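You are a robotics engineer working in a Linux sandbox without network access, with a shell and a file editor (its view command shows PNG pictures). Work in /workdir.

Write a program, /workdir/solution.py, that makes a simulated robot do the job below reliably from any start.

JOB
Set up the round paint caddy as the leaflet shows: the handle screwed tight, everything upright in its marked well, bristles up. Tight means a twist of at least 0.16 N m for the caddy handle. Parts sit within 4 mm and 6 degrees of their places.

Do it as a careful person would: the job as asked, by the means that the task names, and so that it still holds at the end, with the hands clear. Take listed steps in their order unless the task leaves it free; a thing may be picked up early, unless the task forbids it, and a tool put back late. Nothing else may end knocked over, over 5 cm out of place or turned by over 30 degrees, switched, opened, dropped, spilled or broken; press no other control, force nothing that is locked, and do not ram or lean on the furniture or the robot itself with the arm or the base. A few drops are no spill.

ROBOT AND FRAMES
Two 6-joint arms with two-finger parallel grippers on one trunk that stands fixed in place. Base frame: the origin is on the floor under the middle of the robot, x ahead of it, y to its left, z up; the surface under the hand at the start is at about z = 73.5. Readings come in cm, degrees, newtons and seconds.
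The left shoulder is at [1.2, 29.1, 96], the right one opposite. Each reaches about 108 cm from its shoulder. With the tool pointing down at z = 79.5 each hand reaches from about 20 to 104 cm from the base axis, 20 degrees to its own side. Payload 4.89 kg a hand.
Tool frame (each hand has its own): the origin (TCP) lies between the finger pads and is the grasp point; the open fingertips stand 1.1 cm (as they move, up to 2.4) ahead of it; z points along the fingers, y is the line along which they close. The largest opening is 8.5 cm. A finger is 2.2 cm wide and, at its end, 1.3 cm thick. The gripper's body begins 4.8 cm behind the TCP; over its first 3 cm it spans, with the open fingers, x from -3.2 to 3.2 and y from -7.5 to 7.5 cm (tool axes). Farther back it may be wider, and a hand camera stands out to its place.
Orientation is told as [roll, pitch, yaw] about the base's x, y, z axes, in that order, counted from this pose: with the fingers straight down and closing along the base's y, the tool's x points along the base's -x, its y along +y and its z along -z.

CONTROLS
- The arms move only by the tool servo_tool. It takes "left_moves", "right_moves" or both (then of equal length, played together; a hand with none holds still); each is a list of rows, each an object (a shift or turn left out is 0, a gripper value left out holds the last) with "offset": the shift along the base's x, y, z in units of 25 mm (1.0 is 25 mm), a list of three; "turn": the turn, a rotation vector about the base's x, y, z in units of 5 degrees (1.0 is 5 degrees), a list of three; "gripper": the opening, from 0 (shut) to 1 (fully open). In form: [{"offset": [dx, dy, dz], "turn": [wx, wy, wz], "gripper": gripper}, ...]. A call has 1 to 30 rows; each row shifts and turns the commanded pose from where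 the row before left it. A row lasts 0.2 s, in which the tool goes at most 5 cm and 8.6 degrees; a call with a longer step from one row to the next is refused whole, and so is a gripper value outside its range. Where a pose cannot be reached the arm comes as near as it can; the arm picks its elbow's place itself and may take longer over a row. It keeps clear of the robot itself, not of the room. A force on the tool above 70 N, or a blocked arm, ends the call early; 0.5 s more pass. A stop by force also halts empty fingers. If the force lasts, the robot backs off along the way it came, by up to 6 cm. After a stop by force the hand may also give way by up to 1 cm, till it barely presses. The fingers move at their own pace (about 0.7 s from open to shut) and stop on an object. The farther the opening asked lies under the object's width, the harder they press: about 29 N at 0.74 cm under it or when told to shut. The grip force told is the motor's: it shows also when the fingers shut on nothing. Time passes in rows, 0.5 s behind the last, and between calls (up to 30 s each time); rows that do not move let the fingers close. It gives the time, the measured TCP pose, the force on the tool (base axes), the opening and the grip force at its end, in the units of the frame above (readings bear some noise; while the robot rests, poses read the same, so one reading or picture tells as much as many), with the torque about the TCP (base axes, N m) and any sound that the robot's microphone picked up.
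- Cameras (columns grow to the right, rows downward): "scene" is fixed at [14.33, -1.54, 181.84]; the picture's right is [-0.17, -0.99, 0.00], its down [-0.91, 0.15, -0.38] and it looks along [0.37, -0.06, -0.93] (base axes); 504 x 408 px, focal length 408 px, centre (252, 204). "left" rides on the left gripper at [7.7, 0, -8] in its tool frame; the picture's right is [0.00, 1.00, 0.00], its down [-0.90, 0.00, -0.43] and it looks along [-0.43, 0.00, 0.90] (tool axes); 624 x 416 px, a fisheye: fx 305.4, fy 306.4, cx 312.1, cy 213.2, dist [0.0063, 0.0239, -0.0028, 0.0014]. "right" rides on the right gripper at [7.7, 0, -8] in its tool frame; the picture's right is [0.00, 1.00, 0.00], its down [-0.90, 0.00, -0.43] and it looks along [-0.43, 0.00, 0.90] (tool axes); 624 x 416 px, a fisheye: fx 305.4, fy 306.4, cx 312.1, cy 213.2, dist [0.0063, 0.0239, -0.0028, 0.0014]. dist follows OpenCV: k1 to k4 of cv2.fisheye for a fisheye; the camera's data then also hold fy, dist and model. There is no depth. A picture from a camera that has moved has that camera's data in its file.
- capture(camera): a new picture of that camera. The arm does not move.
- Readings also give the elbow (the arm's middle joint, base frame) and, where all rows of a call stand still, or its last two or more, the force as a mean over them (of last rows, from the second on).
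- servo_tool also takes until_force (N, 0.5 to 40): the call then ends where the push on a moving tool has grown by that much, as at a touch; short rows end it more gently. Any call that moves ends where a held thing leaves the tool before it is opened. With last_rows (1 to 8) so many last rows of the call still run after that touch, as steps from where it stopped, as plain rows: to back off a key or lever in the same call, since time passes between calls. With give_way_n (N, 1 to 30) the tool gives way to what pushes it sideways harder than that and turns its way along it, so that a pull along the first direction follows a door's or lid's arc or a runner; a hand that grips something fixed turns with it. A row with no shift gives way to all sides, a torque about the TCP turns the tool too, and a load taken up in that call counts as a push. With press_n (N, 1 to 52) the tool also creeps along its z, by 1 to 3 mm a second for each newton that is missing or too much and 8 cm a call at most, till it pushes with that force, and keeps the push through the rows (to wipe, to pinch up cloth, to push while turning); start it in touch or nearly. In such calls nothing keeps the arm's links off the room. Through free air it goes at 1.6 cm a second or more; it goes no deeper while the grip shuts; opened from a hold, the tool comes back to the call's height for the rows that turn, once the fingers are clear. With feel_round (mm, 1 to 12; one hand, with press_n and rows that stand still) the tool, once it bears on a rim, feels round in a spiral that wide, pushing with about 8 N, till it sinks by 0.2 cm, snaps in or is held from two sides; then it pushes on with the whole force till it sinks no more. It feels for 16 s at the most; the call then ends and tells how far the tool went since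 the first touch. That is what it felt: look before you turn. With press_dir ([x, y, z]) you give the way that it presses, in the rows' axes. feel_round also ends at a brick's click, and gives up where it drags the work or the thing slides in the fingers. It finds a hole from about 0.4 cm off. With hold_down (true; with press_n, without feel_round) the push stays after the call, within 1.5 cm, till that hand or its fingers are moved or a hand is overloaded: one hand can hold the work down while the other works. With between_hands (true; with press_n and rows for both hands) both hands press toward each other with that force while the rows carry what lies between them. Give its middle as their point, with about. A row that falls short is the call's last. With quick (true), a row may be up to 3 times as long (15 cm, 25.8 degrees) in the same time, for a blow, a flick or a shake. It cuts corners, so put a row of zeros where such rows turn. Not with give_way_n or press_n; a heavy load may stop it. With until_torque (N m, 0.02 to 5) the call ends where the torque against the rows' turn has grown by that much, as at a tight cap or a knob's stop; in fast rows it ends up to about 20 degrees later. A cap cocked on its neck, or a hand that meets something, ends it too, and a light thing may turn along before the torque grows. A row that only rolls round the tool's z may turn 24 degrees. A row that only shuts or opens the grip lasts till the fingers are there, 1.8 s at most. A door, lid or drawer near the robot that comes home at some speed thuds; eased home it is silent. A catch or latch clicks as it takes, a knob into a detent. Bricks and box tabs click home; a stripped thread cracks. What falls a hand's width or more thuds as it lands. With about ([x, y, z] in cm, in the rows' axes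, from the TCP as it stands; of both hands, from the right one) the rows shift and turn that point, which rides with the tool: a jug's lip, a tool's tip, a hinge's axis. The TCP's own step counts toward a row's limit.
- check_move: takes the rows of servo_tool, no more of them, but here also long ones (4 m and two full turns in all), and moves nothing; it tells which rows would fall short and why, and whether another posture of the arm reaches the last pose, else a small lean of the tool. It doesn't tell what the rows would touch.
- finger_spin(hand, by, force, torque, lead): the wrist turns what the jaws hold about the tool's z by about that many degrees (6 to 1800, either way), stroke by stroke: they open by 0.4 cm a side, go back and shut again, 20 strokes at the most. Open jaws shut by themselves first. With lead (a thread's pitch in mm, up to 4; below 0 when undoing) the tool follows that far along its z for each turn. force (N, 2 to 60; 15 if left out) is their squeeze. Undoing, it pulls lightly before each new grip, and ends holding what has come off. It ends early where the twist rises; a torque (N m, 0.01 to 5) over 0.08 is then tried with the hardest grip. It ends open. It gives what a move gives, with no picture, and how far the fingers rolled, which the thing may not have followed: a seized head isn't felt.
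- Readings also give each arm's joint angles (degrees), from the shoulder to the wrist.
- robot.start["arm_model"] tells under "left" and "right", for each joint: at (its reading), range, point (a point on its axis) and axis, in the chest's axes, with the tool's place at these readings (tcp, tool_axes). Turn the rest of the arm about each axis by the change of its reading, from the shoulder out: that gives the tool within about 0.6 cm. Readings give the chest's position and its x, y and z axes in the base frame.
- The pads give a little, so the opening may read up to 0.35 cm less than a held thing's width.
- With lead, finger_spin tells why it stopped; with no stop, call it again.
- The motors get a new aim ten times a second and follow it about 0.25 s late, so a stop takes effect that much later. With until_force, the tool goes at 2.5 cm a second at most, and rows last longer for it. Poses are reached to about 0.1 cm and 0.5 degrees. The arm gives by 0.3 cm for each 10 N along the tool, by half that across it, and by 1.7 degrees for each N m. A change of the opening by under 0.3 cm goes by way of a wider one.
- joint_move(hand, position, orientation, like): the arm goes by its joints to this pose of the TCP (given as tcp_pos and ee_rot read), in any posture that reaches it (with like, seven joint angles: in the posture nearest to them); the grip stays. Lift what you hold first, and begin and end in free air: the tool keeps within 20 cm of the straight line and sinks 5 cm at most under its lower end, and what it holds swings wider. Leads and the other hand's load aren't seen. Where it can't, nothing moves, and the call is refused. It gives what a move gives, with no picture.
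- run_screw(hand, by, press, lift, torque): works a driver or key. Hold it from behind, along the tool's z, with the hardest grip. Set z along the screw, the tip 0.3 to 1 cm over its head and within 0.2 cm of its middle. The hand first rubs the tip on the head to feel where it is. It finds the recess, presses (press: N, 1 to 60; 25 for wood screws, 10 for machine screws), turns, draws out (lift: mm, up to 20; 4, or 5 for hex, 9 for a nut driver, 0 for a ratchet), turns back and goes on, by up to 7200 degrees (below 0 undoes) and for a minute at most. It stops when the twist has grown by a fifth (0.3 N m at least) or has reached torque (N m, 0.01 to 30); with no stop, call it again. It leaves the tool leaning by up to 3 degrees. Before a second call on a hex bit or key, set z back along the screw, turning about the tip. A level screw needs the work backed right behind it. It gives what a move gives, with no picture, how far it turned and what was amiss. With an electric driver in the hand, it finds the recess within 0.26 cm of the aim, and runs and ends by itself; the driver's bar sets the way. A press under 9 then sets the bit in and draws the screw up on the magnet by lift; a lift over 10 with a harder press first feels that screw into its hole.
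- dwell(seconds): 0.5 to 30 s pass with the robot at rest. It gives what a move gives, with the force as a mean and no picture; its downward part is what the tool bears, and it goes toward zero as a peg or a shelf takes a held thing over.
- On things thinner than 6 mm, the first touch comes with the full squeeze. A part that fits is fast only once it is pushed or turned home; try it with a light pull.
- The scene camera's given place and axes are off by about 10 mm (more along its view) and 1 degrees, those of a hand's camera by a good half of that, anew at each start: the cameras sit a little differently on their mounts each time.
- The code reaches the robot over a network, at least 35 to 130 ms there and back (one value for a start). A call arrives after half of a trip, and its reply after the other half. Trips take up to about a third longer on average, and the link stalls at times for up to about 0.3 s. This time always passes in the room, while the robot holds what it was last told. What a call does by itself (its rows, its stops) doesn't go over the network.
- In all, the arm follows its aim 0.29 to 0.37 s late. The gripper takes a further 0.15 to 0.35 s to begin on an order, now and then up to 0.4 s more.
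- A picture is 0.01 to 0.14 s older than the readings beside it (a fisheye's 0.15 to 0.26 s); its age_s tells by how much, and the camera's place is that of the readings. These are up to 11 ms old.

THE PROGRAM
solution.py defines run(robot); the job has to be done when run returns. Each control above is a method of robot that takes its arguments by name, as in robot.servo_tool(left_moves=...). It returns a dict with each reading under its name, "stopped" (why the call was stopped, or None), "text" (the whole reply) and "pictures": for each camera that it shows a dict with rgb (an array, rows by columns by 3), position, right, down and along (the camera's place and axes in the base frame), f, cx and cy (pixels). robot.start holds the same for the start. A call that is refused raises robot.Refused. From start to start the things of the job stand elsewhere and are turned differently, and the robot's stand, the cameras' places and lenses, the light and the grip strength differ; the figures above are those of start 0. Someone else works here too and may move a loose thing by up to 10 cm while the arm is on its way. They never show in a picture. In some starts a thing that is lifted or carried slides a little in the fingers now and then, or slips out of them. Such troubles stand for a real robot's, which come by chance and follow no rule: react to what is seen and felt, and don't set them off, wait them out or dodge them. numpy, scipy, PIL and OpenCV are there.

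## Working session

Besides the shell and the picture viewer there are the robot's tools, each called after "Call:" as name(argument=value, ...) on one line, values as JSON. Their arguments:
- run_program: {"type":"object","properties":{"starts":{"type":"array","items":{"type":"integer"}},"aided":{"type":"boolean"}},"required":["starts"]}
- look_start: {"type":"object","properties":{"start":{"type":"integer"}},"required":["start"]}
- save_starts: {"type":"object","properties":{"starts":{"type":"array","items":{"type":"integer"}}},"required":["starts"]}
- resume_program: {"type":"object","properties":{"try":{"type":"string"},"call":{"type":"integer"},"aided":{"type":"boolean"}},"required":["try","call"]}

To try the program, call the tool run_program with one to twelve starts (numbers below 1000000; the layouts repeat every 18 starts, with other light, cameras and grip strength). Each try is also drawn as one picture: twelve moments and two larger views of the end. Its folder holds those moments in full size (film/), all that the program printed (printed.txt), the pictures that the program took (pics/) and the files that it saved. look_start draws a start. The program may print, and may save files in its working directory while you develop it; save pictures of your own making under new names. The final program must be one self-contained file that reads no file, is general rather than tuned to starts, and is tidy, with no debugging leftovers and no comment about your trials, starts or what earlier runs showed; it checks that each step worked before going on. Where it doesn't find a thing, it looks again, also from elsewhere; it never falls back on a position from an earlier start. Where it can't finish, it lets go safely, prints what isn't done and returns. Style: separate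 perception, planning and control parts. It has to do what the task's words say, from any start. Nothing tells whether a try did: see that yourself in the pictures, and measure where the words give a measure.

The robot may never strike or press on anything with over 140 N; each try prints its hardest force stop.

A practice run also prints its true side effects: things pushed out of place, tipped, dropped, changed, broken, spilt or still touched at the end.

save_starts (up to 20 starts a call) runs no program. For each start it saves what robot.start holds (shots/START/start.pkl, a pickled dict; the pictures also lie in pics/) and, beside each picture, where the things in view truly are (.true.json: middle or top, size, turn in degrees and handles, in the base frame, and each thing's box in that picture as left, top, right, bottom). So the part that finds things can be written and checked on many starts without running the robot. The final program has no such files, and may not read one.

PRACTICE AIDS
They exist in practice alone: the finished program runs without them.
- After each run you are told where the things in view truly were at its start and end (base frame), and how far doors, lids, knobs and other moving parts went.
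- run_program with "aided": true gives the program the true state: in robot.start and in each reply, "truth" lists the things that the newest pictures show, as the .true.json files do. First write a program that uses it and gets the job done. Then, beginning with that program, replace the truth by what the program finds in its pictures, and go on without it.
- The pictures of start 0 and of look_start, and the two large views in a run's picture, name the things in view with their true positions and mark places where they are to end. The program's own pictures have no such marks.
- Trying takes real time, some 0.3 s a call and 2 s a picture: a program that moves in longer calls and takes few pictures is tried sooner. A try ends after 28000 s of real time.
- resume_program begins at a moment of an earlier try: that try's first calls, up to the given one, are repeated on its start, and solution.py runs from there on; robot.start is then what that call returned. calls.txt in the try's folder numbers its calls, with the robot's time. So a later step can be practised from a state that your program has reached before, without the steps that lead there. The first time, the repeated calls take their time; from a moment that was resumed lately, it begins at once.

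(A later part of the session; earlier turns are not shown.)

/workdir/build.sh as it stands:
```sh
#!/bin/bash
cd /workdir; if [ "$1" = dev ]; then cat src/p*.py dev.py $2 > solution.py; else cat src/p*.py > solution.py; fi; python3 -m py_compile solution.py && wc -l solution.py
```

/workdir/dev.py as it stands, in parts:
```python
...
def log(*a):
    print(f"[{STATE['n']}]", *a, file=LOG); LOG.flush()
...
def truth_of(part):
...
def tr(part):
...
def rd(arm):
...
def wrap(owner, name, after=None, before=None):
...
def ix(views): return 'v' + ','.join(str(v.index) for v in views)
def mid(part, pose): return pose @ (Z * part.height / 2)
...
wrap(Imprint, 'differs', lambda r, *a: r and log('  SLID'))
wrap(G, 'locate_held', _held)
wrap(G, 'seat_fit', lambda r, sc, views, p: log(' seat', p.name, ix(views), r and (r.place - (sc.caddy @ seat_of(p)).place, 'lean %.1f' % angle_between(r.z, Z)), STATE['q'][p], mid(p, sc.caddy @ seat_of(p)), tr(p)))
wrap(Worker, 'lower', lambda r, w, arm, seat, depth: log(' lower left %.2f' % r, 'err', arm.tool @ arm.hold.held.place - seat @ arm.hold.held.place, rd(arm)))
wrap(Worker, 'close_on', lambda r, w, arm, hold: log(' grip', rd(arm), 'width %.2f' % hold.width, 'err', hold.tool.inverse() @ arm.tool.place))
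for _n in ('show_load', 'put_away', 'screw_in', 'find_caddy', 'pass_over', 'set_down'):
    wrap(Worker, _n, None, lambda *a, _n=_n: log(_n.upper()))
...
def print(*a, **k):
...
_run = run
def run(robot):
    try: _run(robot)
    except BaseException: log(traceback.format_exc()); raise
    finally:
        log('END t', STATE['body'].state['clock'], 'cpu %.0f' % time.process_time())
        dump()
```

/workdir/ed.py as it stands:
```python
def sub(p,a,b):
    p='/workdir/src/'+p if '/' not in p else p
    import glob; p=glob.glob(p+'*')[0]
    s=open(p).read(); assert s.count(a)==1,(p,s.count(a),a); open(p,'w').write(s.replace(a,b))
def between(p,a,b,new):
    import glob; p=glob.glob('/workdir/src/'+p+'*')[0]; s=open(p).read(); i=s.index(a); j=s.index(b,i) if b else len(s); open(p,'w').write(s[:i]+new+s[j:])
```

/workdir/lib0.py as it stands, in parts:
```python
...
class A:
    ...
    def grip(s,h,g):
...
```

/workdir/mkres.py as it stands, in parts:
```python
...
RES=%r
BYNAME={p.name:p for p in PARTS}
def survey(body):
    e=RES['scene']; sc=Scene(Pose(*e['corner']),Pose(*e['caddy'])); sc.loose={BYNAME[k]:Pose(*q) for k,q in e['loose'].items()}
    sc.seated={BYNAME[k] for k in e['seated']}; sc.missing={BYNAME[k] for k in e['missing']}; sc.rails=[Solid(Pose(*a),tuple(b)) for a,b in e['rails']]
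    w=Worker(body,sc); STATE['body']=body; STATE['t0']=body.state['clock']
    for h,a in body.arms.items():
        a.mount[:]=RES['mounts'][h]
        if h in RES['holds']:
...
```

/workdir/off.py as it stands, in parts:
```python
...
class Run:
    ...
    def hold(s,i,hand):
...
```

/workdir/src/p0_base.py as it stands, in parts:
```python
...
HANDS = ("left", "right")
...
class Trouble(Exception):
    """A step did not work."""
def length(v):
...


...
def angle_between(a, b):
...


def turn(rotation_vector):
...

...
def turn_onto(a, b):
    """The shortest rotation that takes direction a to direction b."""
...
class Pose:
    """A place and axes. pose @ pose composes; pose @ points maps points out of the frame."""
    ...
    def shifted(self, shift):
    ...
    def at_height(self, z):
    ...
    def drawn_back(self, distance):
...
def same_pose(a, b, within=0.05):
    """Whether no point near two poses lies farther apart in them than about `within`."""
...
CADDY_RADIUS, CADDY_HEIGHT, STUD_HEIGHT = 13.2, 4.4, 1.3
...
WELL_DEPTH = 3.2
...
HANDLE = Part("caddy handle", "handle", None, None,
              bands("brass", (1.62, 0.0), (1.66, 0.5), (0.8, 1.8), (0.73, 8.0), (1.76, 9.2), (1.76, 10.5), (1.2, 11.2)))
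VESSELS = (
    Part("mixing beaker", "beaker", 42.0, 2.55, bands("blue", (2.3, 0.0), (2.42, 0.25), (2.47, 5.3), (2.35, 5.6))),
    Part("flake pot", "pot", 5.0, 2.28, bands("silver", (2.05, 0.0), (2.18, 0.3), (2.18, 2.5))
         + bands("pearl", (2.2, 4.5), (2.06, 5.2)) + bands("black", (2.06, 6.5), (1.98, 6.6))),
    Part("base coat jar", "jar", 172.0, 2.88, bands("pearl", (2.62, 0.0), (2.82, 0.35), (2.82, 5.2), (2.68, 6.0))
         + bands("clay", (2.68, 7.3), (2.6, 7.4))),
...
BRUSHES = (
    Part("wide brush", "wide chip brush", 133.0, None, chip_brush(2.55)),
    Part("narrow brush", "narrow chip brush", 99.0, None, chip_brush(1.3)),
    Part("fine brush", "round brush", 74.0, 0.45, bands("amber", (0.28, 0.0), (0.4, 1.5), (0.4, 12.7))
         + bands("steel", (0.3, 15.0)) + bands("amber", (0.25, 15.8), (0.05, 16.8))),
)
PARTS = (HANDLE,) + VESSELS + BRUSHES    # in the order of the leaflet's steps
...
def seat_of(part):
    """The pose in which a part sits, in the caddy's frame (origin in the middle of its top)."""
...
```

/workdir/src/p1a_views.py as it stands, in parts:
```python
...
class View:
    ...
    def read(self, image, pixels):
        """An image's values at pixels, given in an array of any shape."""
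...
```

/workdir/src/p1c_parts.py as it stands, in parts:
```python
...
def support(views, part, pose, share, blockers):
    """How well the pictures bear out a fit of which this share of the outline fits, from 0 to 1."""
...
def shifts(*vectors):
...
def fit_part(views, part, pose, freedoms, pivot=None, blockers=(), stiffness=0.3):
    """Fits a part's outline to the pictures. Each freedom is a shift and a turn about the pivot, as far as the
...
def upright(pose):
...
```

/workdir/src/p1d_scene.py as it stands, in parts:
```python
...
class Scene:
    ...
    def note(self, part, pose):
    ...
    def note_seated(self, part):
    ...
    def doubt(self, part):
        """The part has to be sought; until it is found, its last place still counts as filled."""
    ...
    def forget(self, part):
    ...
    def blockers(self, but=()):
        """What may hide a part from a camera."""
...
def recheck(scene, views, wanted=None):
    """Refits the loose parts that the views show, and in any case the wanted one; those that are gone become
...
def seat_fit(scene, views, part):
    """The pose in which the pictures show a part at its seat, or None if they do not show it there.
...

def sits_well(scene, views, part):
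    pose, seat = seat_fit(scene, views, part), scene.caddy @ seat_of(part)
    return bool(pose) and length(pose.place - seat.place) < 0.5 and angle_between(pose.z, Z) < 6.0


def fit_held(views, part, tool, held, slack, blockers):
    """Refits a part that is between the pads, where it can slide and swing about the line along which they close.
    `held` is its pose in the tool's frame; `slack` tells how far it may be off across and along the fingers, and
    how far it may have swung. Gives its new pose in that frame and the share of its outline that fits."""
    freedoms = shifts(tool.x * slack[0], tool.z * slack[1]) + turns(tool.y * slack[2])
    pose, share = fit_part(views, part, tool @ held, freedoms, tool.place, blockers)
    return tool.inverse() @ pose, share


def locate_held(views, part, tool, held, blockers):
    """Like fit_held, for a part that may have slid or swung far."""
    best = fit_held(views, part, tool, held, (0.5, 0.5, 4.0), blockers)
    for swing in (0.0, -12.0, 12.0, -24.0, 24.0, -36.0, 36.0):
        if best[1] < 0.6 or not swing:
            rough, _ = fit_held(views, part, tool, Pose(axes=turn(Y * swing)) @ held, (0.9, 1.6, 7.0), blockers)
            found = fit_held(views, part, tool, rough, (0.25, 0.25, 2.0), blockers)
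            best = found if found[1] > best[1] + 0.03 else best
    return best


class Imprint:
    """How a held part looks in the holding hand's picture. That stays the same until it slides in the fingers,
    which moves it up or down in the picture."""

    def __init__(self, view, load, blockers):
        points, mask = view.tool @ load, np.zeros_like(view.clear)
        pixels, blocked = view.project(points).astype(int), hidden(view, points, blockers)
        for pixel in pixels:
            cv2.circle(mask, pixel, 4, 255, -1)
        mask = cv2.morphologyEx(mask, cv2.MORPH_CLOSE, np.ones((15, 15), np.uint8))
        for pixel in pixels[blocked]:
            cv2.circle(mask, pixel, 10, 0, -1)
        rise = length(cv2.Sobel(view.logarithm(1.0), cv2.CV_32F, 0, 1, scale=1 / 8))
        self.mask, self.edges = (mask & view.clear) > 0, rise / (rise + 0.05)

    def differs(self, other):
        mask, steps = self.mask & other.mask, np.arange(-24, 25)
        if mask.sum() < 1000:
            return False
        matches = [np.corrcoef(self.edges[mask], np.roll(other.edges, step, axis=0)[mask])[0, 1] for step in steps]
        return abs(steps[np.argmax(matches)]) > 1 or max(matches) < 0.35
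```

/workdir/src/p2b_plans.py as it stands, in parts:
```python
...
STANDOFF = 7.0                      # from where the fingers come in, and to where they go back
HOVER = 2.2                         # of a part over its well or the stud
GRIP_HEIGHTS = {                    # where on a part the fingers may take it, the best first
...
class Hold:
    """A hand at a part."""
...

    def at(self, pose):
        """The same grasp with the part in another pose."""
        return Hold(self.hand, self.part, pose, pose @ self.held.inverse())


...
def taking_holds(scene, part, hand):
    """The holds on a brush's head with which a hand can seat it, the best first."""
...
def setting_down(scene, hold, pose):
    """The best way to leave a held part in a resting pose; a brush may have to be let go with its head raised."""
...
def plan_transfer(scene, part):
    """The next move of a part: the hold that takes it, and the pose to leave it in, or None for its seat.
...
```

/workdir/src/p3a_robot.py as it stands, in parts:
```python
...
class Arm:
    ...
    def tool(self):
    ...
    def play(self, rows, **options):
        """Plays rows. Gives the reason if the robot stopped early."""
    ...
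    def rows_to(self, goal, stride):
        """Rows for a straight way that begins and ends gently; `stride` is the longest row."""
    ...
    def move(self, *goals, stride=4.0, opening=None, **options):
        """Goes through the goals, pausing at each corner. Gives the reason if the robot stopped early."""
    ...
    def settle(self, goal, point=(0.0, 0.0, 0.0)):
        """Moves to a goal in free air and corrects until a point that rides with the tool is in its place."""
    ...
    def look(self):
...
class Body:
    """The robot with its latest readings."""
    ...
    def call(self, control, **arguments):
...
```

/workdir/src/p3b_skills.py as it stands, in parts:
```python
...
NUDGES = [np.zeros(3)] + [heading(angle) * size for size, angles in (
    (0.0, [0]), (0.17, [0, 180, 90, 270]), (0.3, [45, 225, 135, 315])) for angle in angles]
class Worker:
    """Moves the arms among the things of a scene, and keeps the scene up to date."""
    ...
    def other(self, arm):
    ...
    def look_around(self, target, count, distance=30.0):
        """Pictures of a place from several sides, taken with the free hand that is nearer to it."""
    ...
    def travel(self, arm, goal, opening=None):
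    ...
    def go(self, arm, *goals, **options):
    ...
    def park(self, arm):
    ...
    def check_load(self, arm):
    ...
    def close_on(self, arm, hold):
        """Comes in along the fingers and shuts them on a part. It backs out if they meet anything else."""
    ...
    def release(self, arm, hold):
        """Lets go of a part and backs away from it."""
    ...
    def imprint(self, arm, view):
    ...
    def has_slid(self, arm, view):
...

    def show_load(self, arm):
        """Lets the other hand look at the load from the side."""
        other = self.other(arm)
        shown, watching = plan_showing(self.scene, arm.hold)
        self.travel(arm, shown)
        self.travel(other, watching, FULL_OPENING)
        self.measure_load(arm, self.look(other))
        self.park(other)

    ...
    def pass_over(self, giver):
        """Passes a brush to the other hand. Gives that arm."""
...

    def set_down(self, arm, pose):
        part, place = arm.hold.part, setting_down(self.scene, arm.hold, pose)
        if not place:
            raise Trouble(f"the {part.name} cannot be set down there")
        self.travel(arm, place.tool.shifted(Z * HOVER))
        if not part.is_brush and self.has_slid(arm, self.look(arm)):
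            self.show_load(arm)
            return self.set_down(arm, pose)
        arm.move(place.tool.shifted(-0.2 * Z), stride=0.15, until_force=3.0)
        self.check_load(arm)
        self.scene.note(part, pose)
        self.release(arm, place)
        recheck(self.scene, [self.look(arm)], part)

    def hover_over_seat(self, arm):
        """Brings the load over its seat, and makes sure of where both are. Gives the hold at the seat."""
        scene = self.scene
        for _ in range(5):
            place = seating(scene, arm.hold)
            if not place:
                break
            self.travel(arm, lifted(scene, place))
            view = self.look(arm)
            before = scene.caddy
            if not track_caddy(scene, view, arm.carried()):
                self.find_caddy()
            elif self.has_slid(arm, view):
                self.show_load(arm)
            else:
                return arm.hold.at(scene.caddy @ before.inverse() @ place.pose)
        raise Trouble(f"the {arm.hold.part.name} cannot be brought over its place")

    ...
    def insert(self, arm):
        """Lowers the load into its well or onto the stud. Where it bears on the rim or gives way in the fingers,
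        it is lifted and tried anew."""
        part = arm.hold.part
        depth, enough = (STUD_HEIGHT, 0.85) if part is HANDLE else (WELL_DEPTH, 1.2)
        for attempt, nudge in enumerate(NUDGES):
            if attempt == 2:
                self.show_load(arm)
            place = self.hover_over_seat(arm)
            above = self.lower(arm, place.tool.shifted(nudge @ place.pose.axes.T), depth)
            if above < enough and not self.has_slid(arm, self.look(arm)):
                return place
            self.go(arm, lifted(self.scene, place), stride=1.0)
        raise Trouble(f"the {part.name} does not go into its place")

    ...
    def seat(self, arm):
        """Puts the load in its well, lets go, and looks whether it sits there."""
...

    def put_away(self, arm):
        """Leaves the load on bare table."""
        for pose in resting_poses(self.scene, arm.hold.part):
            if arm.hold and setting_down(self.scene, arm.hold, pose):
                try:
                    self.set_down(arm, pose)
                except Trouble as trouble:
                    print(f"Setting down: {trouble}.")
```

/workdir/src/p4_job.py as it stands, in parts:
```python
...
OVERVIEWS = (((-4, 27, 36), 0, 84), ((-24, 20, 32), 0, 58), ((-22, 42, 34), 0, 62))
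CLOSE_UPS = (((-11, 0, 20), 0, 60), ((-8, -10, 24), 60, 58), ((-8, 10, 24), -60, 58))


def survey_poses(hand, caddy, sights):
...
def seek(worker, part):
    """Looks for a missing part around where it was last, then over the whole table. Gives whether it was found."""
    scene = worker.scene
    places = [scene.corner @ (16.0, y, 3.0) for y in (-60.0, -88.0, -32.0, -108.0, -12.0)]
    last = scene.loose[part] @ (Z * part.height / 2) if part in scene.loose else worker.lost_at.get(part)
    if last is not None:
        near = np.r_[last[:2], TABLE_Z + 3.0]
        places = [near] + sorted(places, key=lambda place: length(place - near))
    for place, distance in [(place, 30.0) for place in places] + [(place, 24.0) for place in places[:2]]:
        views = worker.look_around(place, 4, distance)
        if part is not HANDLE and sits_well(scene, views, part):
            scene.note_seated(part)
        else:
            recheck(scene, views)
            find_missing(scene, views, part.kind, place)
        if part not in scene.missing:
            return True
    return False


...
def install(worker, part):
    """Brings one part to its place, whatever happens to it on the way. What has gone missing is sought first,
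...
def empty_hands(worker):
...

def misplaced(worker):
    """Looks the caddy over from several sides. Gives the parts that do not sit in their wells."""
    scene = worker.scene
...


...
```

```bash
cd /workdir && cat > /tmp/x.py <<'E'
def resumed(w):
    sc=w.scene; p=BYNAME['fine brush']; arm=w.arms['left']; seat=sc.caddy@seat_of(p); STATE['limit']=5000
    place=Hold('left',p,arm.tool@arm.hold.held,arm.tool)
    nominal=taking_holds(sc,p,'left')[0]; sc.note_seated(p)
    def tt(tag):
        arm.look(); log('   T',tag,tr(p),truth_of(p)['foot_top_z'],rd(arm))
    for k in range(24):
        S=k%3
        tt('held')
        if S>=1:
            st=arm.move(arm.aim.shifted(-0.4*Z),stride=0.04,until_force=1.5); log('   down',bool(st),rd(arm))
        if S==2:
            arm.play([{}]*10,give_way_n=1.0); arm.aim=arm.tool; tt('gave')
        if S>=1:
            for o in (1.1,1.45):
                arm.grip(o); w.arms['left'].body.call('dwell',seconds=1.5); tt('open')
        arm.grip(1.8); arm.hold=None; arm.body.call('dwell',seconds=1.5); tt('open')
        w.go(arm,arm.aim.drawn_back(STANDOFF),stride=1.5)
        arm.look(); t=truth_of(p); log('RESULT',S,t['tilt'],t['centre'])
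        pose=seat
        if t['tilt']>1:
            pose=seat_fit(sc,w.look_around(seat.place+8*Z,3,24.0),p); w.park(w.arms['right'])
            pose=Pose(pose.place-Z*(pose.place-seat.place)[2],pose.axes)
        plan=nominal.at(Pose(pose.place,turn_onto(Z,pose.z)@nominal.pose.axes))
        w.travel(arm,plan.tool.drawn_back(STANDOFF),plan.opening)
        w.close_on(arm,plan)
        arm.move(nominal.tool.shifted(0.1*Z),stride=0.2); arm.settle(nominal.tool.shifted(0.1*Z))
    raise SystemExit
E
python mkres.py 014_start9 94 /tmp/x.py
```

```text
2255 solution.py
call 441 insert
```

Call:
resume_program(try="014_start9", call=441, aided=true)

```text
start 9: the program crashed; ended at 921 s after 21 calls; force stops 0; side effects: none; picture: runs/016_start9/film.png
truly, at the start (base frame, cm): round paint caddy middle [82.9, -1.5, 76.3], turned 0.0 degrees; sealed base coat jar middle [64.8, -20.5, 77.2], turned -6.0 degrees; sealed silver glitter bottle middle [64.7, 24.5, 79.3], turned 90.0 degrees; sealed gold glitter bottle middle [63.1, -41.7, 79.3], turned -90.0 degrees; sealed silver metallic bottle middle [69.7, -31.2, 78.6], turned -66.0 degrees; sealed gold metallic bottle middle [74.6, 18.5, 78.6], turned 8.0 degrees; sealed pearl metallic bottle middle [71.0, 42.8, 78.6], turned 93.0 degrees; sealed flake pot middle [79.6, 28.9, 76.8], turned 33.0 degrees; blue mixing beaker middle [67.0, 33.3, 76.3], turned -158.0 degrees; fine detail brush middle [97.5, -30.1, 75.1], turned -6.0 degrees; narrow chip brush middle [93.0, -29.6, 75.1], turned -6.0 degrees; wide chip brush middle [86.3, -28.9, 75.1], turned -6.0 degrees; caddy handle middle [75.7, -24.2, 79.1], turned 128.0 degrees; brass knob middle [68.0, -49.5, 74.4], turned 90.0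 degrees
truly, at the end (base frame, cm): round paint caddy middle [82.9, -1.5, 76.3], turned 0.0 degrees; sealed base coat jar middle [73.5, -0.2, 78.4], turned 0.0 degrees; sealed silver glitter bottle middle [74.5, -5.9, 80.5], turned 28.0 degrees; sealed gold glitter bottle middle [78.1, -9.5, 80.5], turned -62.0 degrees; sealed silver metallic bottle middle [69.7, -31.2, 78.6], turned -66.0 degrees; sealed gold metallic bottle middle [87.6, -9.6, 79.8], turned 22.0 degrees; sealed pearl metallic bottle middle [91.2, -6.0, 79.8], turned 102.0 degrees; sealed flake pot middle [92.2, -0.8, 78.0], turned 8.0 degrees; blue mixing beaker middle [89.9, 4.7, 77.5], turned 138.0 degrees; fine detail brush middle [97.5, -30.1, 75.1], turned -6.0 degrees; narrow chip brush middle [93.0, -29.6, 75.1], turned -6.0 degrees; wide chip brush middle [86.3, -28.9, 75.1], turned -6.0 degrees; caddy handle middle [82.9, -1.5, 83.5], turned 142.0 degrees; leaflet middle [93.9, 37.0, 86.8], turned -90.0 degrees; brass knob middle [68.0, -49.5, 74.4], turned 90.0 degrees; easel mast middle [74.0, -55.5, 74.2], turned -90.0 degrees
Traceback (most recent call last):
  File "solution.py", line 2209, in run
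    try: _run(robot)
         ~~~~^^^^^^^
  File "solution.py", line 2121, in run
    worker = survey(body)
  File "solution.py", line 2226, in survey
    if 'resumed' in G: resumed(w)
                       ~~~~~~~^^^
  File "solution.py", line 2250, in resumed
    pose=Pose(pose.place-Z*(pose.place-seat.place)[2],pose.axes)
              ^^^^^^^^^^
AttributeError: 'NoneType' object has no attribute 'place'
```

```bash
cd /workdir && python - <<'E'
s=open('/tmp/x.py').read()
s=s.replace("""def resumed(w):
    sc=w.scene; p=BYNAME['fine brush']; arm=w.arms['left']; seat=sc.caddy@seat_of(p); STATE['limit']=5000
    place=Hold('left',p,arm.tool@arm.hold.held,arm.tool)
    nominal=taking_holds(sc,p,'left')[0]; sc.note_seated(p)
""","""
BYNAME={p.name:p for p in PARTS}
def _run(robot):
    w=survey(Body(robot)); sc=w.scene; p=BYNAME['fine brush']; STATE['limit']=5000
    pick,_=plan_transfer(sc,p); w.pick(pick); arm=w.pass_over(w.arms[pick.hand]); place=w.insert(arm)
    seat=sc.caddy@seat_of(p); nominal=taking_holds(sc,p,arm.hand)[0]; sc.note_seated(p)
""").replace("w.park(w.arms['right'])","w.park(w.other(arm))").replace("    raise SystemExit\n","").replace("range(24)","range(15)")
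open('/tmp/x.py','w').write(s)
E
./build.sh dev /tmp/x.py
```

```text
2242 solution.py
```

Call:
run_program(starts=[0,5], aided=true)

```text
start 0: the program ran to its end; ended at 632 s after 436 calls; force stops 0; side effects: stand fine is still touched; picture: runs/017_start0/film.png
truly, at the start (base frame, cm): round paint caddy middle [58.5, -6.0, 76.3], turned -90.0 degrees; sealed base coat jar middle [43.1, -26.6, 77.2], turned 142.0 degrees; sealed silver glitter bottle middle [52.8, 27.6, 79.3], turned -42.0 degrees; sealed gold glitter bottle middle [50.8, -46.4, 79.3], turned 131.0 degrees; sealed silver metallic bottle middle [50.5, -24.3, 78.6], turned -87.0 degrees; sealed gold metallic bottle middle [53.1, 11.4, 78.6], turned 113.0 degrees; sealed pearl metallic bottle middle [51.5, 18.2, 78.6], turned 6.0 degrees; sealed flake pot middle [49.0, 40.1, 76.8], turned -11.0 degrees; blue mixing beaker middle [44.5, 18.8, 76.3], turned -174.0 degrees; fine detail brush middle [72.1, -29.3, 75.1], turned 10.0 degrees; narrow chip brush middle [67.7, -30.1, 75.1], turned 10.0 degrees; wide chip brush middle [61.0, -31.3, 75.1], turned 10.0 degrees; caddy handle middle [61.5, -44.3, 79.1], turned -122.0 degrees; little moon picture middle [69.5, -56.5, 79.8], turned -90.0 degrees; brass knob middle [55.0, -54.5, 74.4], turned 90.0 degrees; brass knob middle [48.0, -54.5, 74.4], turned 90.0 degrees
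truly, at the end (base frame, cm): round paint caddy middle [58.5, -6.0, 76.3], turned -90.0 degrees; sealed base coat jar middle [43.1, -26.6, 77.2], turned 142.0 degrees; sealed silver glitter bottle middle [52.8, 27.6, 79.3], turned -42.0 degrees; sealed gold glitter bottle middle [50.8, -46.4, 79.3], turned 131.0 degrees; sealed silver metallic bottle middle [50.5, -24.3, 78.6], turned -87.0 degrees; sealed gold metallic bottle middle [53.1, 11.4, 78.6], turned 113.0 degrees; sealed pearl metallic bottle middle [51.5, 18.2, 78.6], turned 6.0 degrees; blue mixing beaker middle [44.5, 18.8, 76.3], turned -174.0 degrees; fine detail brush middle [67.5, -8.6, 83.2], turned -30.0 degrees; narrow chip brush middle [67.7, -30.1, 75.1], turned 10.0 degrees; wide chip brush middle [61.0, -31.3, 75.1], turned 10.0 degrees; caddy handle middle [61.5, -44.3, 79.1], turned -122.0 degrees; brush rest middle [65.5, -29.4, 74.3], turned -80.0 degrees; brass knob middle [48.0, -54.5, 74.4], turned 90.0 degrees; brass knob middle [55.0, -54.5, 74.4], turned 90.0 degrees; easel mast middle [54.0, -60.5, 74.2], turned -90.0 degrees

start 5: the program ran to its end; ended at 724 s after 484 calls; force stops 0; side effects: stand fine is still touched; picture: runs/017_start5/film.png
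truly, at the start (base frame, cm): round paint caddy middle [68.5, -1.0, 76.3], turned -90.0 degrees; sealed base coat jar middle [58.3, -23.1, 77.2], turned 4.0 degrees; sealed silver glitter bottle middle [60.5, 40.3, 79.3], turned 162.0 degrees; sealed gold glitter bottle middle [54.3, -40.5, 79.3], turned 7.0 degrees; sealed silver metallic bottle middle [56.0, -33.3, 78.6], turned 133.0 degrees; sealed gold metallic bottle middle [60.0, 29.7, 78.6], turned -43.0 degrees; sealed pearl metallic bottle middle [53.3, 23.8, 78.6], turned 112.0 degrees; sealed flake pot middle [61.8, 17.9, 76.8], turned 165.0 degrees; blue mixing beaker middle [68.5, 38.4, 76.3], turned 129.0 degrees; fine detail brush middle [83.9, -24.5, 75.1], turned 5.0 degrees; narrow chip brush middle [79.4, -24.8, 75.1], turned 5.0 degrees; wide chip brush middle [72.7, -25.4, 75.1], turned 5.0 degrees; caddy handle middle [80.1, -37.4, 79.1], turned -85.0 degrees; brass knob middle [58.0, -49.5, 74.4], turned 90.0 degrees; brass knob middle [65.0, -49.5, 74.4], turned 90.0 degrees; brush rest middle [77.4, -23.9, 74.3], turned -85.0 degrees
truly, at the end (base frame, cm): round paint caddy middle [68.5, -1.0, 76.3], turned -90.0 degrees; sealed base coat jar middle [58.3, -23.1, 77.2], turned 4.0 degrees; sealed silver glitter bottle middle [60.5, 40.3, 79.3], turned 162.0 degrees; sealed gold glitter bottle middle [54.3, -40.5, 79.3], turned 7.0 degrees; sealed silver metallic bottle middle [56.0, -33.3, 78.6], turned 133.0 degrees; sealed gold metallic bottle middle [60.0, 29.7, 78.6], turned -43.0 degrees; sealed pearl metallic bottle middle [53.3, 23.8, 78.6], turned 112.0 degrees; sealed flake pot middle [61.8, 17.9, 76.8], turned 165.0 degrees; blue mixing beaker middle [68.5, 38.4, 76.3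], turned 129.0 degrees; fine detail brush middle [77.6, -3.6, 83.2], turned -16.0 degrees; narrow chip brush middle [79.4, -24.8, 75.1], turned 5.0 degrees; wide chip brush middle [72.6, -25.4, 75.1], turned 5.0 degrees; caddy handle middle [80.1, -37.4, 79.1], turned -85.0 degrees; brush rest middle [77.3, -23.9, 74.3], turned -85.0 degrees; brass knob middle [58.0, -49.5, 74.4], turned 90.0 degrees; easel mast middle [64.0, -55.5, 74.2], turned -90.0 degrees
```

```bash
cd /workdir && for r in 0 5; do grep "  T \|RESULT\|down" runs/017_start$r/log.txt | python3 -c "
import sys,re
o=''
for l in sys.stdin:
    m=re.search(r'T (\w+) TRUE \[(.*?), (.*?), .*tilt (\d+).* \[(7\d\.\d), 9.*F\[(.*?)\] o(.*)',l)
    if m: o+=f' {m[1][0]}:{m[2]},{m[3]} t{m[4]} z{m[5][-3:]} o{m[7]} |'
    elif 'down' in l: o+=' D'+l.split('down')[1][1]+' '+l.split('[')[2].split(']')[0].split()[-1]+' |'
    elif 'RESULT' in l: print(l.split('RESULT')[1].strip()[:3],o); o=''
"; echo; done
```

```text
0 0  h:67.5,-8.6 t0 z4.7 o0.73 | o:67.5,-8.6 t0 z4.7 o1.81 |
1 0  h:67.5,-8.6 t0 z4.8 o0.76 | DT 87.6 | o:67.5,-8.6 t0 z4.7 o1.04 | o:67.5,-8.6 t0 z4.7 o1.42 | o:67.5,-8.6 t0 z4.7 o1.84 |
2 1  h:67.5,-8.6 t0 z4.8 o0.76 | DT 87.55 | g:67.5,-8.6 t0 z4.7 o0.76 | o:67.5,-8.5 t1 z4.7 o1.04 | o:67.5,-8.5 t1 z4.7 o1.45 | o:67.5,-8.5 t1 z4.7 o1.79 |
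0 0  h:67.4,-8.5 t0 z4.8 o0.77 | o:67.5,-8.5 t0 z4.7 o1.85 |
1 0  h:67.5,-8.6 t0 z4.8 o0.76 | DT 87.61 | o:67.5,-8.6 t0 z4.7 o1.05 | o:67.5,-8.6 t0 z4.7 o1.45 | o:67.5,-8.6 t0 z4.7 o1.85 |
2 0  h:67.5,-8.6 t0 z4.8 o0.72 | DT 87.62 | g:67.5,-8.5 t0 z4.7 o0.72 | o:67.6,-8.5 t0 z4.7 o1.03 | o:67.6,-8.5 t0 z4.7 o1.44 | o:67.6,-8.5 t0 z4.7 o1.84 |
0 0  h:67.5,-8.6 t0 z4.8 o0.76 | o:67.5,-8.5 t0 z4.7 o1.84 |
1 0  h:67.5,-8.6 t0 z4.8 o0.77 | DT 87.62 | o:67.5,-8.5 t0 z4.7 o1.01 | o:67.5,-8.6 t0 z4.7 o1.46 | o:67.5,-8.6 t0 z4.7 o1.84 |
2 0  h:67.5,-8.6 t0 z4.8 o0.75 | DT 87.62 | g:67.5,-8.6 t0 z4.7 o0.75 | o:67.6,-8.5 t0 z4.7 o1.07 | o:67.5,-8.5 t0 z4.7 o1.44 | o:67.5,-8.5 t0 z4.7 o1.75 |
0 0  h:67.5,-8.6 t0 z4.8 o0.76 | o:67.5,-8.6 t0 z4.7 o1.83 |
1 0  h:67.5,-8.6 t0 z4.7 o0.78 | DT 87.67 | o:67.5,-8.6 t0 z4.7 o1.07 | o:67.5,-8.6 t0 z4.7 o1.44 | o:67.5,-8.6 t0 z4.7 o1.86 |
2 0  h:67.6,-8.6 t0 z4.9 o0.74 | DT 87.52 | g:67.6,-8.6 t0 z4.7 o0.74 | o:67.6,-8.6 t0 z4.7 o1.05 | o:67.6,-8.6 t0 z4.7 o1.43 | o:67.6,-8.6 t0 z4.7 o1.84 |
0 0  h:67.6,-8.7 t0 z4.8 o0.75 | o:67.6,-8.6 t0 z4.7 o1.84 |
1 0  h:67.6,-8.6 t0 z4.8 o0.75 | DT 87.57 | o:67.6,-8.6 t0 z4.7 o1.03 | o:67.6,-8.6 t0 z4.7 o1.43 | o:67.6,-8.6 t0 z4.7 o1.86 |
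2 3  h:67.6,-8.6 t0 z4.7 o0.74 | DT 87.66 | g:67.6,-8.6 t0 z4.7 o0.74 | o:67.6,-8.6 t0 z4.7 o1.04 | o:67.4,-8.3 t3 z4.7 o1.42 | o:67.4,-8.3 t3 z4.7 o1.76 |

0 0  h:77.6,-3.7 t0 z4.7 o0.77 | o:77.5,-3.7 t0 z4.7 o1.86 |
1 0  h:77.6,-3.7 t0 z4.8 o0.74 | DT 87.6 | o:77.6,-3.7 t0 z4.7 o1.04 | o:77.6,-3.7 t0 z4.7 o1.46 | o:77.6,-3.7 t0 z4.7 o1.86 |
2 0  h:77.6,-3.7 t0 z4.8 o0.75 | DT 87.57 | g:77.6,-3.7 t0 z4.7 o0.75 | o:77.6,-3.7 t0 z4.7 o1.02 | o:77.6,-3.7 t0 z4.7 o1.43 | o:77.6,-3.7 t0 z4.7 o1.75 |
0 0  h:77.6,-3.7 t0 z4.8 o0.78 | o:77.6,-3.6 t0 z4.7 o1.85 |
1 1  h:77.6,-3.6 t1 z4.8 o0.75 | DT 87.56 | o:77.3,-3.5 t1 z4.7 o1.02 | o:77.3,-3.5 t1 z4.7 o1.43 | o:77.3,-3.5 t1 z4.7 o1.86 |
2 0  h:77.3,-3.5 t1 z4.8 o0.75 | DT 87.59 | g:77.3,-3.5 t1 z4.7 o0.75 | o:77.5,-3.6 t0 z4.7 o1.03 | o:77.5,-3.6 t0 z4.7 o1.45 | o:77.5,-3.6 t0 z4.7 o1.82 |
0 0  h:77.4,-3.6 t1 z4.8 o0.77 | o:77.5,-3.6 t0 z4.7 o1.84 |
1 0  h:77.5,-3.6 t0 z4.8 o0.77 | DT 87.6 | o:77.5,-3.6 t0 z4.7 o1.04 | o:77.5,-3.6 t0 z4.7 o1.46 | o:77.5,-3.6 t0 z4.7 o1.82 |
2 0  h:77.5,-3.6 t0 z4.8 o0.73 | DT 87.61 | g:77.5,-3.6 t0 z4.7 o0.73 | o:77.4,-3.6 t0 z4.7 o1.06 | o:77.4,-3.6 t0 z4.7 o1.44 | o:77.4,-3.6 t0 z4.7 o1.85 |
0 0  h:77.4,-3.6 t0 z4.7 o0.75 | o:77.5,-3.6 t0 z4.7 o1.85 |
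1 0  h:77.4,-3.6 t0 z4.8 o0.76 | DT 87.63 | o:77.4,-3.6 t0 z4.7 o1.03 | o:77.4,-3.6 t0 z4.7 o1.43 | o:77.4,-3.6 t0 z4.7 o1.86 |
2 0  h:77.4,-3.6 t0 z4.8 o0.74 | DT 87.66 | g:77.4,-3.6 t0 z4.7 o0.74 | o:77.4,-3.6 t0 z4.7 o1.03 | o:77.4,-3.6 t0 z4.7 o1.41 | o:77.4,-3.6 t0 z4.7 o1.83 |
0 3  h:77.4,-3.6 t1 z4.8 o0.75 | o:77.2,-3.5 t3 z4.7 o1.83 |
1 2  h:77.6,-3.7 t0 z4.9 o0.76 | DT 87.59 | o:77.3,-3.4 t2 z4.7 o1.04 | o:77.3,-3.4 t2 z4.7 o1.44 | o:77.3,-3.4 t2 z4.7 o1.84 |
2 3  h:77.5,-3.6 t0 z4.8 o0.76 | DT 87.61 | g:77.5,-3.6 t0 z4.7 o0.76 | o:77.9,-3.7 t3 z4.7 o1.04 | o:77.9,-3.7 t3 z4.7 o1.43 | o:77.9,-3.7 t3 z4.7 o1.85 |
```

```bash
cd /workdir && export OMP_NUM_THREADS=1 OPENBLAS_NUM_THREADS=1 && python - <<'E'
from ed import *
between('p1d','def sits_well(','def fit_held(','''def in_seat(scene, part, pose):
    seat = scene.caddy @ seat_of(part)
    return bool(pose) and length(pose.place - seat.place) < 0.6 and angle_between(pose.z, Z) < 6.0


def sits_well(scene, views, part):
    return in_seat(scene, part, seat_fit(scene, views, part))


''')
between('p1d','def locate_held(','class Imprint','''def locate_held(views, part, tool, held, blockers):
    """Like fit_held, for a part that may have slid or swung far."""
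    best = fit_held(views, part, tool, held, (0.5, 0.5, 4.0), blockers)
    for swing, sunk in product((0.0, -12.0, 12.0, -24.0, 24.0, -36.0, 36.0), (0.0, 2.5)):
        if best[1] < 0.6 or not swing:
            guess = Pose(-sunk * tool.axes[2] * (1.0, 0.0, 1.0), turn(Y * swing)) @ held
            rough, _ = fit_held(views, part, tool, guess, (0.9, 1.6, 7.0), blockers)
            found = fit_held(views, part, tool, rough, (0.25, 0.25, 2.0), blockers)
            best = found if found[1] > best[1] + 0.03 else best
    return best


def sinkage(view, part, pose, blockers):
    """How far a held part has sunk from this pose, as the holding hand's own picture shows it.
    None if sinking alone does not explain the picture."""
    freedoms, best = shifts(0.5 * Z, 0.1 * view.tool.x, 0.1 * view.tool.y), (0.55, None)
    for depth in np.arange(0.0, 4.1, 0.8):
        found, share = fit_part([view], part, pose.shifted(-depth * Z), freedoms, blockers=blockers)
        quality = support([view], part, found, share, blockers)
        best = (quality, (pose.place - found.place)[2]) if quality > best[0] else best
    return best[1]


''')
sub('p3b','''    def show_load(self, arm):''','''    def follow_slide(self, arm, view):
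        """Finds anew how the load sits in the fingers after it has slid."""
        part, pose = arm.hold.part, view.tool @ arm.hold.held
        sunk = sinkage(view, part, pose, self.scene.blockers())
        if sunk is None or sunk < 0.15:
            return self.show_load(arm)
        arm.hold = Hold(arm.hand, part, pose.shifted(-sunk * Z), view.tool)
        arm.imprint = self.imprint(arm, view)

    def show_load(self, arm):''')
sub('p3b','''            elif self.has_slid(arm, view):
                self.show_load(arm)''','''            elif self.has_slid(arm, view):
                self.follow_slide(arm, view)''')
sub('p3b','for _ in range(5):\n            place = seating','for _ in range(8):\n            place = seating')
between('p3b','    def set_down(','    def hover_over_seat(','''    def set_down(self, arm, pose):
        part = arm.hold.part
        for _ in range(4):
            place = setting_down(self.scene, arm.hold, pose)
            if not place:
                raise Trouble(f"the {part.name} cannot be set down there")
            self.travel(arm, place.tool.shifted(Z * HOVER))
            view = self.look(arm)
            if part.is_brush or not self.has_slid(arm, view):
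                break
            self.follow_slide(arm, view)
        arm.move(place.tool.shifted(-0.2 * Z), stride=0.15, until_force=3.0)
        self.check_load(arm)
        self.scene.note(part, pose)
        self.release(arm, place)
        recheck(self.scene, [self.look(arm)], part)

''')
sub('p3b','''        depth, enough = (STUD_HEIGHT, 0.85) if part is HANDLE else (WELL_DEPTH, 1.2)
        for attempt, nudge in enumerate(NUDGES):
''','''        depth = STUD_HEIGHT if part is HANDLE else WELL_DEPTH
        for attempt, nudge in enumerate(NUDGES):
            enough = 0.85 if part is HANDLE else 2.4 if attempt else 1.2
''')
sub('p3b','''    def put_away(self, arm):''','''    def straighten(self, part, pose):
        """Takes a brush that leans in its well by the head, and lets it go upright."""
        holds = [hold for hand in HANDS for hold in taking_holds(self.scene, part, hand)]
        if holds:
            place = min(holds, key=lambda hold: hold.cost)
            arm = self.arms[place.hand]
            leaning = place.at(Pose(pose.place, turn_onto(Z, pose.z) @ place.pose.axes).at_height(place.pose.place[2]))
            self.park(self.other(arm))
            self.travel(arm, leaning.tool.drawn_back(STANDOFF), leaning.opening)
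            self.close_on(arm, leaning)
            arm.move(place.tool.shifted(0.05 * Z), stride=0.1, until_force=8.0)
            self.release(arm, place)

    def put_away(self, arm):''')
sub('p2b','HOVER = 2.2 ','HOVER = 3.0 ')
sub('p2b','''    def at(self, pose):''','''    def at(self, pose):''')
between('p4','def misplaced(','def run(','''def inspect(worker):
    """Looks the caddy over from several sides. Parts that do not sit in their wells are doubted, and brushes that
    lean are straightened. Gives whether all was well."""
    scene = worker.scene
    views = worker.look_around(scene.caddy.place + 3.0 * Z, 5, 32.0)
    poses = {part: seat_fit(scene, views, part) for part in PARTS[1:]}
    for part, pose in poses.items():
        if not in_seat(scene, part, pose):
            scene.doubt(part)
    leaning = [part for part in BRUSHES if part in scene.seated and angle_between(poses[part].z, Z) > MOST_LEAN]
    for part in leaning:
        try:
            worker.straighten(part, poses[part])
        except Trouble as trouble:
            print(f"Straightening: {trouble}.")
    return not leaning and not scene.missing


''')
sub('p4','''        scene = worker.scene
        for _ in range(3):
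            for part in PARTS:
                install(worker, part)
            for part in misplaced(worker):
                scene.doubt(part)
            if not scene.missing:
                break
''','''        for _ in range(5):
            for part in PARTS:
                install(worker, part)
            if inspect(worker):
                break
''')
sub('p4','''CLOSE_UPS = (((-11, 0, 20), 0, 60), ((-8, -10, 24), 60, 58), ((-8, 10, 24), -60, 58))
''','''CLOSE_UPS = (((-11, 0, 20), 0, 60), ((-8, -10, 24), 60, 58), ((-8, 10, 24), -60, 58))
MOST_LEAN = 2.6                     # of a brush in its well; with more, its middle is near 4 mm from its place
''')
sub('./dev.py',"'pass_over', 'set_down')","'pass_over', 'set_down', 'straighten')")
sub('./dev.py',"wrap(G, 'locate_held', _held)","wrap(G, 'locate_held', _held)\nwrap(G, 'sinkage', lambda r, v, p, pose, bl: log('  sinkage', ix([v]), r, STATE['q'][p], mid(p, pose), tr(p)))")
E
cat > chaos.py <<'E'

# practice only: lets things fall on purpose, to exercise the recoveries
BYNAME = {p.name: p for p in PARTS}
import random
_travel = Worker.travel; DROPS = {}
def travel(self, arm, goal, opening=None):
    if arm.hold and arm.hold.part.name in TO_DROP and arm.hold.part not in DROPS and RNG.random() < 0.8:
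        part = arm.hold.part; DROPS[part] = 1
        way = self.way(arm, goal, arm.opening)
        if way:
            corners = [b for a, b in zip([arm.aim] + way, way) if not same_pose(a, b)]
            rows = [row for g in corners for row in arm.rows_to(g, 2.5) + [{}]]
            k = RNG.randint(1, max(2, int(len(rows) * REACH))); rows = [dict(r) for r in rows[:k + 6]] + [{} for _ in range(6)]
            rows[k]['gripper'] = min(1.0, (arm.opening + 1.0) / 8.5); rows[k + 4]['gripper'] = 0.0
            arm.body.call('servo_tool', **{arm.hand + '_moves': rows[:30]}); arm.aim = arm.tool; arm.grip(0.0)
            log('DROP', part.name, 'row', k, rd(arm)); self.check_load(arm)
    return _travel(self, arm, goal, opening)
Worker.travel = travel
def _run(robot):
    global RNG, TO_DROP
    RNG = random.Random(int(robot.start['left_tcp_pos'][0] * 100) + SEED); STATE['limit'] = 3000
    w = survey(Body(robot)); parts = ORDER(RNG); TO_DROP = [p.name for p in parts]
    for p in parts:
        try: install(w, p); log('RESULT ok', p.name)
        except Trouble as t:
            log('RESULT FAIL', p.name, t, tr(p)); print('FAIL', p.name, t); empty_hands(w)
            if p in w.scene.missing: w.scene.forget(p)
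    for a in w.arms.values(): w.park(a)
E
cat > /tmp/x.py <<'E'
SEED=1; REACH=0.3
ORDER=lambda r:[HANDLE]+sorted(r.sample(VESSELS,4),key=PARTS.index)
E
cat chaos.py >> /tmp/x.py; ./build.sh dev /tmp/x.py; python tp.py | cut -c1-420 | sed 's/|[a-z]* [lr]0\/[0-9.]*\/[0-9.]* //g'
```

```text
2295 solution.py
0: |wid r r0 d1.66/2.0 take 0/0.0 |nar r r0 d1.66/2.0 take 0/0.7 |fin r r4 d1.67/2.3 take 0/0.7 10s
1: |wid r r0 d1.66/2.3 take 0/0.1 |nar r r0 d1.66/2.2 take 0/0.8 |fin r r26 d1.71/4.6 take 0/0.9 9s
2: |wid r r0 d1.66/2.1 take 0/0.0 |nar r r4 d1.66/2.3 take 0/1.6 |fin r r30 d1.84/5.0 take 0/2.6 9s
3: |mix l15/1.0/1.6 |wid r r0 d1.66/2.0 take 0/0.1 |nar r r6 d1.66/2.5 take 0/2.6 |fin r r32 d1.90/5.9 take 10/3.5 8s
4: |fla r30/1.5/2.2 |bas r15/1.1/0.9 |pea l30/1.5/0.1 |gol l15/0.9/0.0 |wid r r0 d1.66/2.2 take 30/0.1 |nar RELAY r75 r15 2.3 at [ 67.43 -19.63] l r2 d2.10/6.3 take 40/5.0 |fin RELAY r90 r30 5.0 at [ 67.43 -19.63] l r2 d2.09/6.2 take 20/1.8 14s
5: |wid r r0 d1.66/2.1 take 0/0.0 |nar r r0 d1.66/2.1 take 0/0.7 |fin r r14 d1.67/3.2 take 0/1.4 11s
6: |sil RELAY r30 r30 1.6 at [ 52.26 -19.28] r0/0.5/0.3 |wid r r0 d1.66/2.2 take 0/0.1 |nar r r6 d1.66/2.6 take 0/0.8 |fin r r32 d1.90/5.7 take 0/0.8 20s
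7: |mix l15/1.0/1.6 |wid r r0 d1.66/2.0 take 0/0.0 |nar r r8 d1.66/2.6 take 0/3.0 |fin RELAY r90 r34 6.0 at [57.41 19.38] l r0 d2.02/3.3 take 10/0.5 17s
8: |wid r r0 d1.66/2.2 take 0/0.1 |nar r r0 d1.66/2.2 take 0/0.8 |fin r r22 d1.67/3.8 take 0/1.2 10s
9: |mix l15/1.1/1.6 |fla l15/1.0/3.7 |pea RELAY l0 r0 0.5 at [ 67.32 -18.1 ] r30/1.5/0.5 |gol r15/0.9/0.1 |wid r r0 d1.66/2.2 take 0/0.2 |nar r r12 d1.66/3.1 take 0/0.6 |fin r r36 d2.03/7.4 take 0/2.0 10s
10: |wid l r6 d1.66/2.3 take 0/0.0 |nar r r6 d1.66/2.6 take 0/0.6 |fin r r32 d1.90/5.9 take 0/0.5 12s
11: |gol r15/0.9/0.5 |wid l r0 d1.66/1.7 take 0/0.0 |nar l r4 d1.66/2.1 take 10/0.0 |fin r r22 d1.67/4.0 take 10/0.2 11s
12: |wid l r0 d1.66/1.8 take 0/0.3 |nar r r6 d1.66/2.8 take 10/0.3 |fin r r32 d1.90/6.1 take 10/0.5 9s
13: |wid r r0 d1.66/2.0 take 10/0.1 |nar RELAY r90 r0 2.0 at [62.53 24.21] l r0 d2.01/3.4 take 20/1.3 |fin RELAY r90 r12 3.0 at [62.53 24.21] l r0 d2.02/3.4 take 10/0.5 12s
14: |mix l15/1.1/1.6 |wid r r0 d1.66/2.1 take 0/0.1 |nar r r6 d1.66/2.6 take 0/2.4 |fin r r32 d1.90/5.5 take 0/3.3 8s
15: |mix r30/1.6/2.2 |fla l15/1.0/2.6 |pea r15/0.9/0.0 |wid r r0 d1.66/2.2 take 20/0.1 |nar RELAY r75 r17 3.0 at [67.36 23.97] l r0 d2.01/3.4 take 10/2.9 |fin RELAY r90 r36 7.2 at [67.36 23.97] l r0 d2.02/3.4 take 10/1.1 14s
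16: |bas r15/1.1/0.9 |wid l r0 d1.66/1.8 take 0/0.4 |nar r r0 d1.66/2.2 take 0/0.8 |fin r r0 d1.67/2.2 take 0/0.8 10s
17: |fla r15/1.3/1.7 |pea r15/1.0/0.0 |wid r r0 d1.66/2.2 take 10/0.0 |nar RELAY r75 r16 2.6 at [62.4 19.2] l r0 d2.01/3.3 take 10/0.5 |fin RELAY r90 r34 6.2 at [62.4 19.2] l r0 d2.02/3.3 take 10/0.5 12s
```

```bash
cd /workdir && export OMP_NUM_THREADS=1 OPENBLAS_NUM_THREADS=1 && grep -h "PLAN pearl\|PLAN silver met" runs/014_start9/log.txt runs/012_start6/log.txt | cut -c1-100
```

```text
[184] PLAN pearl metallic left lean 0 cost 0.5 relay [ 67.3  -18.09  73.5 ] t 450.2 cpu 49 mem 321 1
[203] PLAN pearl metallic right lean 30 cost 1.5  t 489.3 cpu 51 mem 321 16:08
[265] PLAN silver metallic right lean 0 cost 0.5  t 593.9 cpu 57 mem 321 16:10
[234] PLAN pearl metallic left lean 0 cost 0.5  t 556.1 cpu 94 mem 311 14:04
[261] PLAN pearl metallic left lean 0 cost 0.5  t 600.0 cpu 101 mem 311 14:05
[310] PLAN silver metallic right lean 30 cost 1.7 relay [ 52.3  -19.22  73.5 ] t 694.9 cpu 116 mem 3
[339] PLAN silver metallic right lean 0 cost 0.6  t 751.8 cpu 125 mem 311 14:08
```

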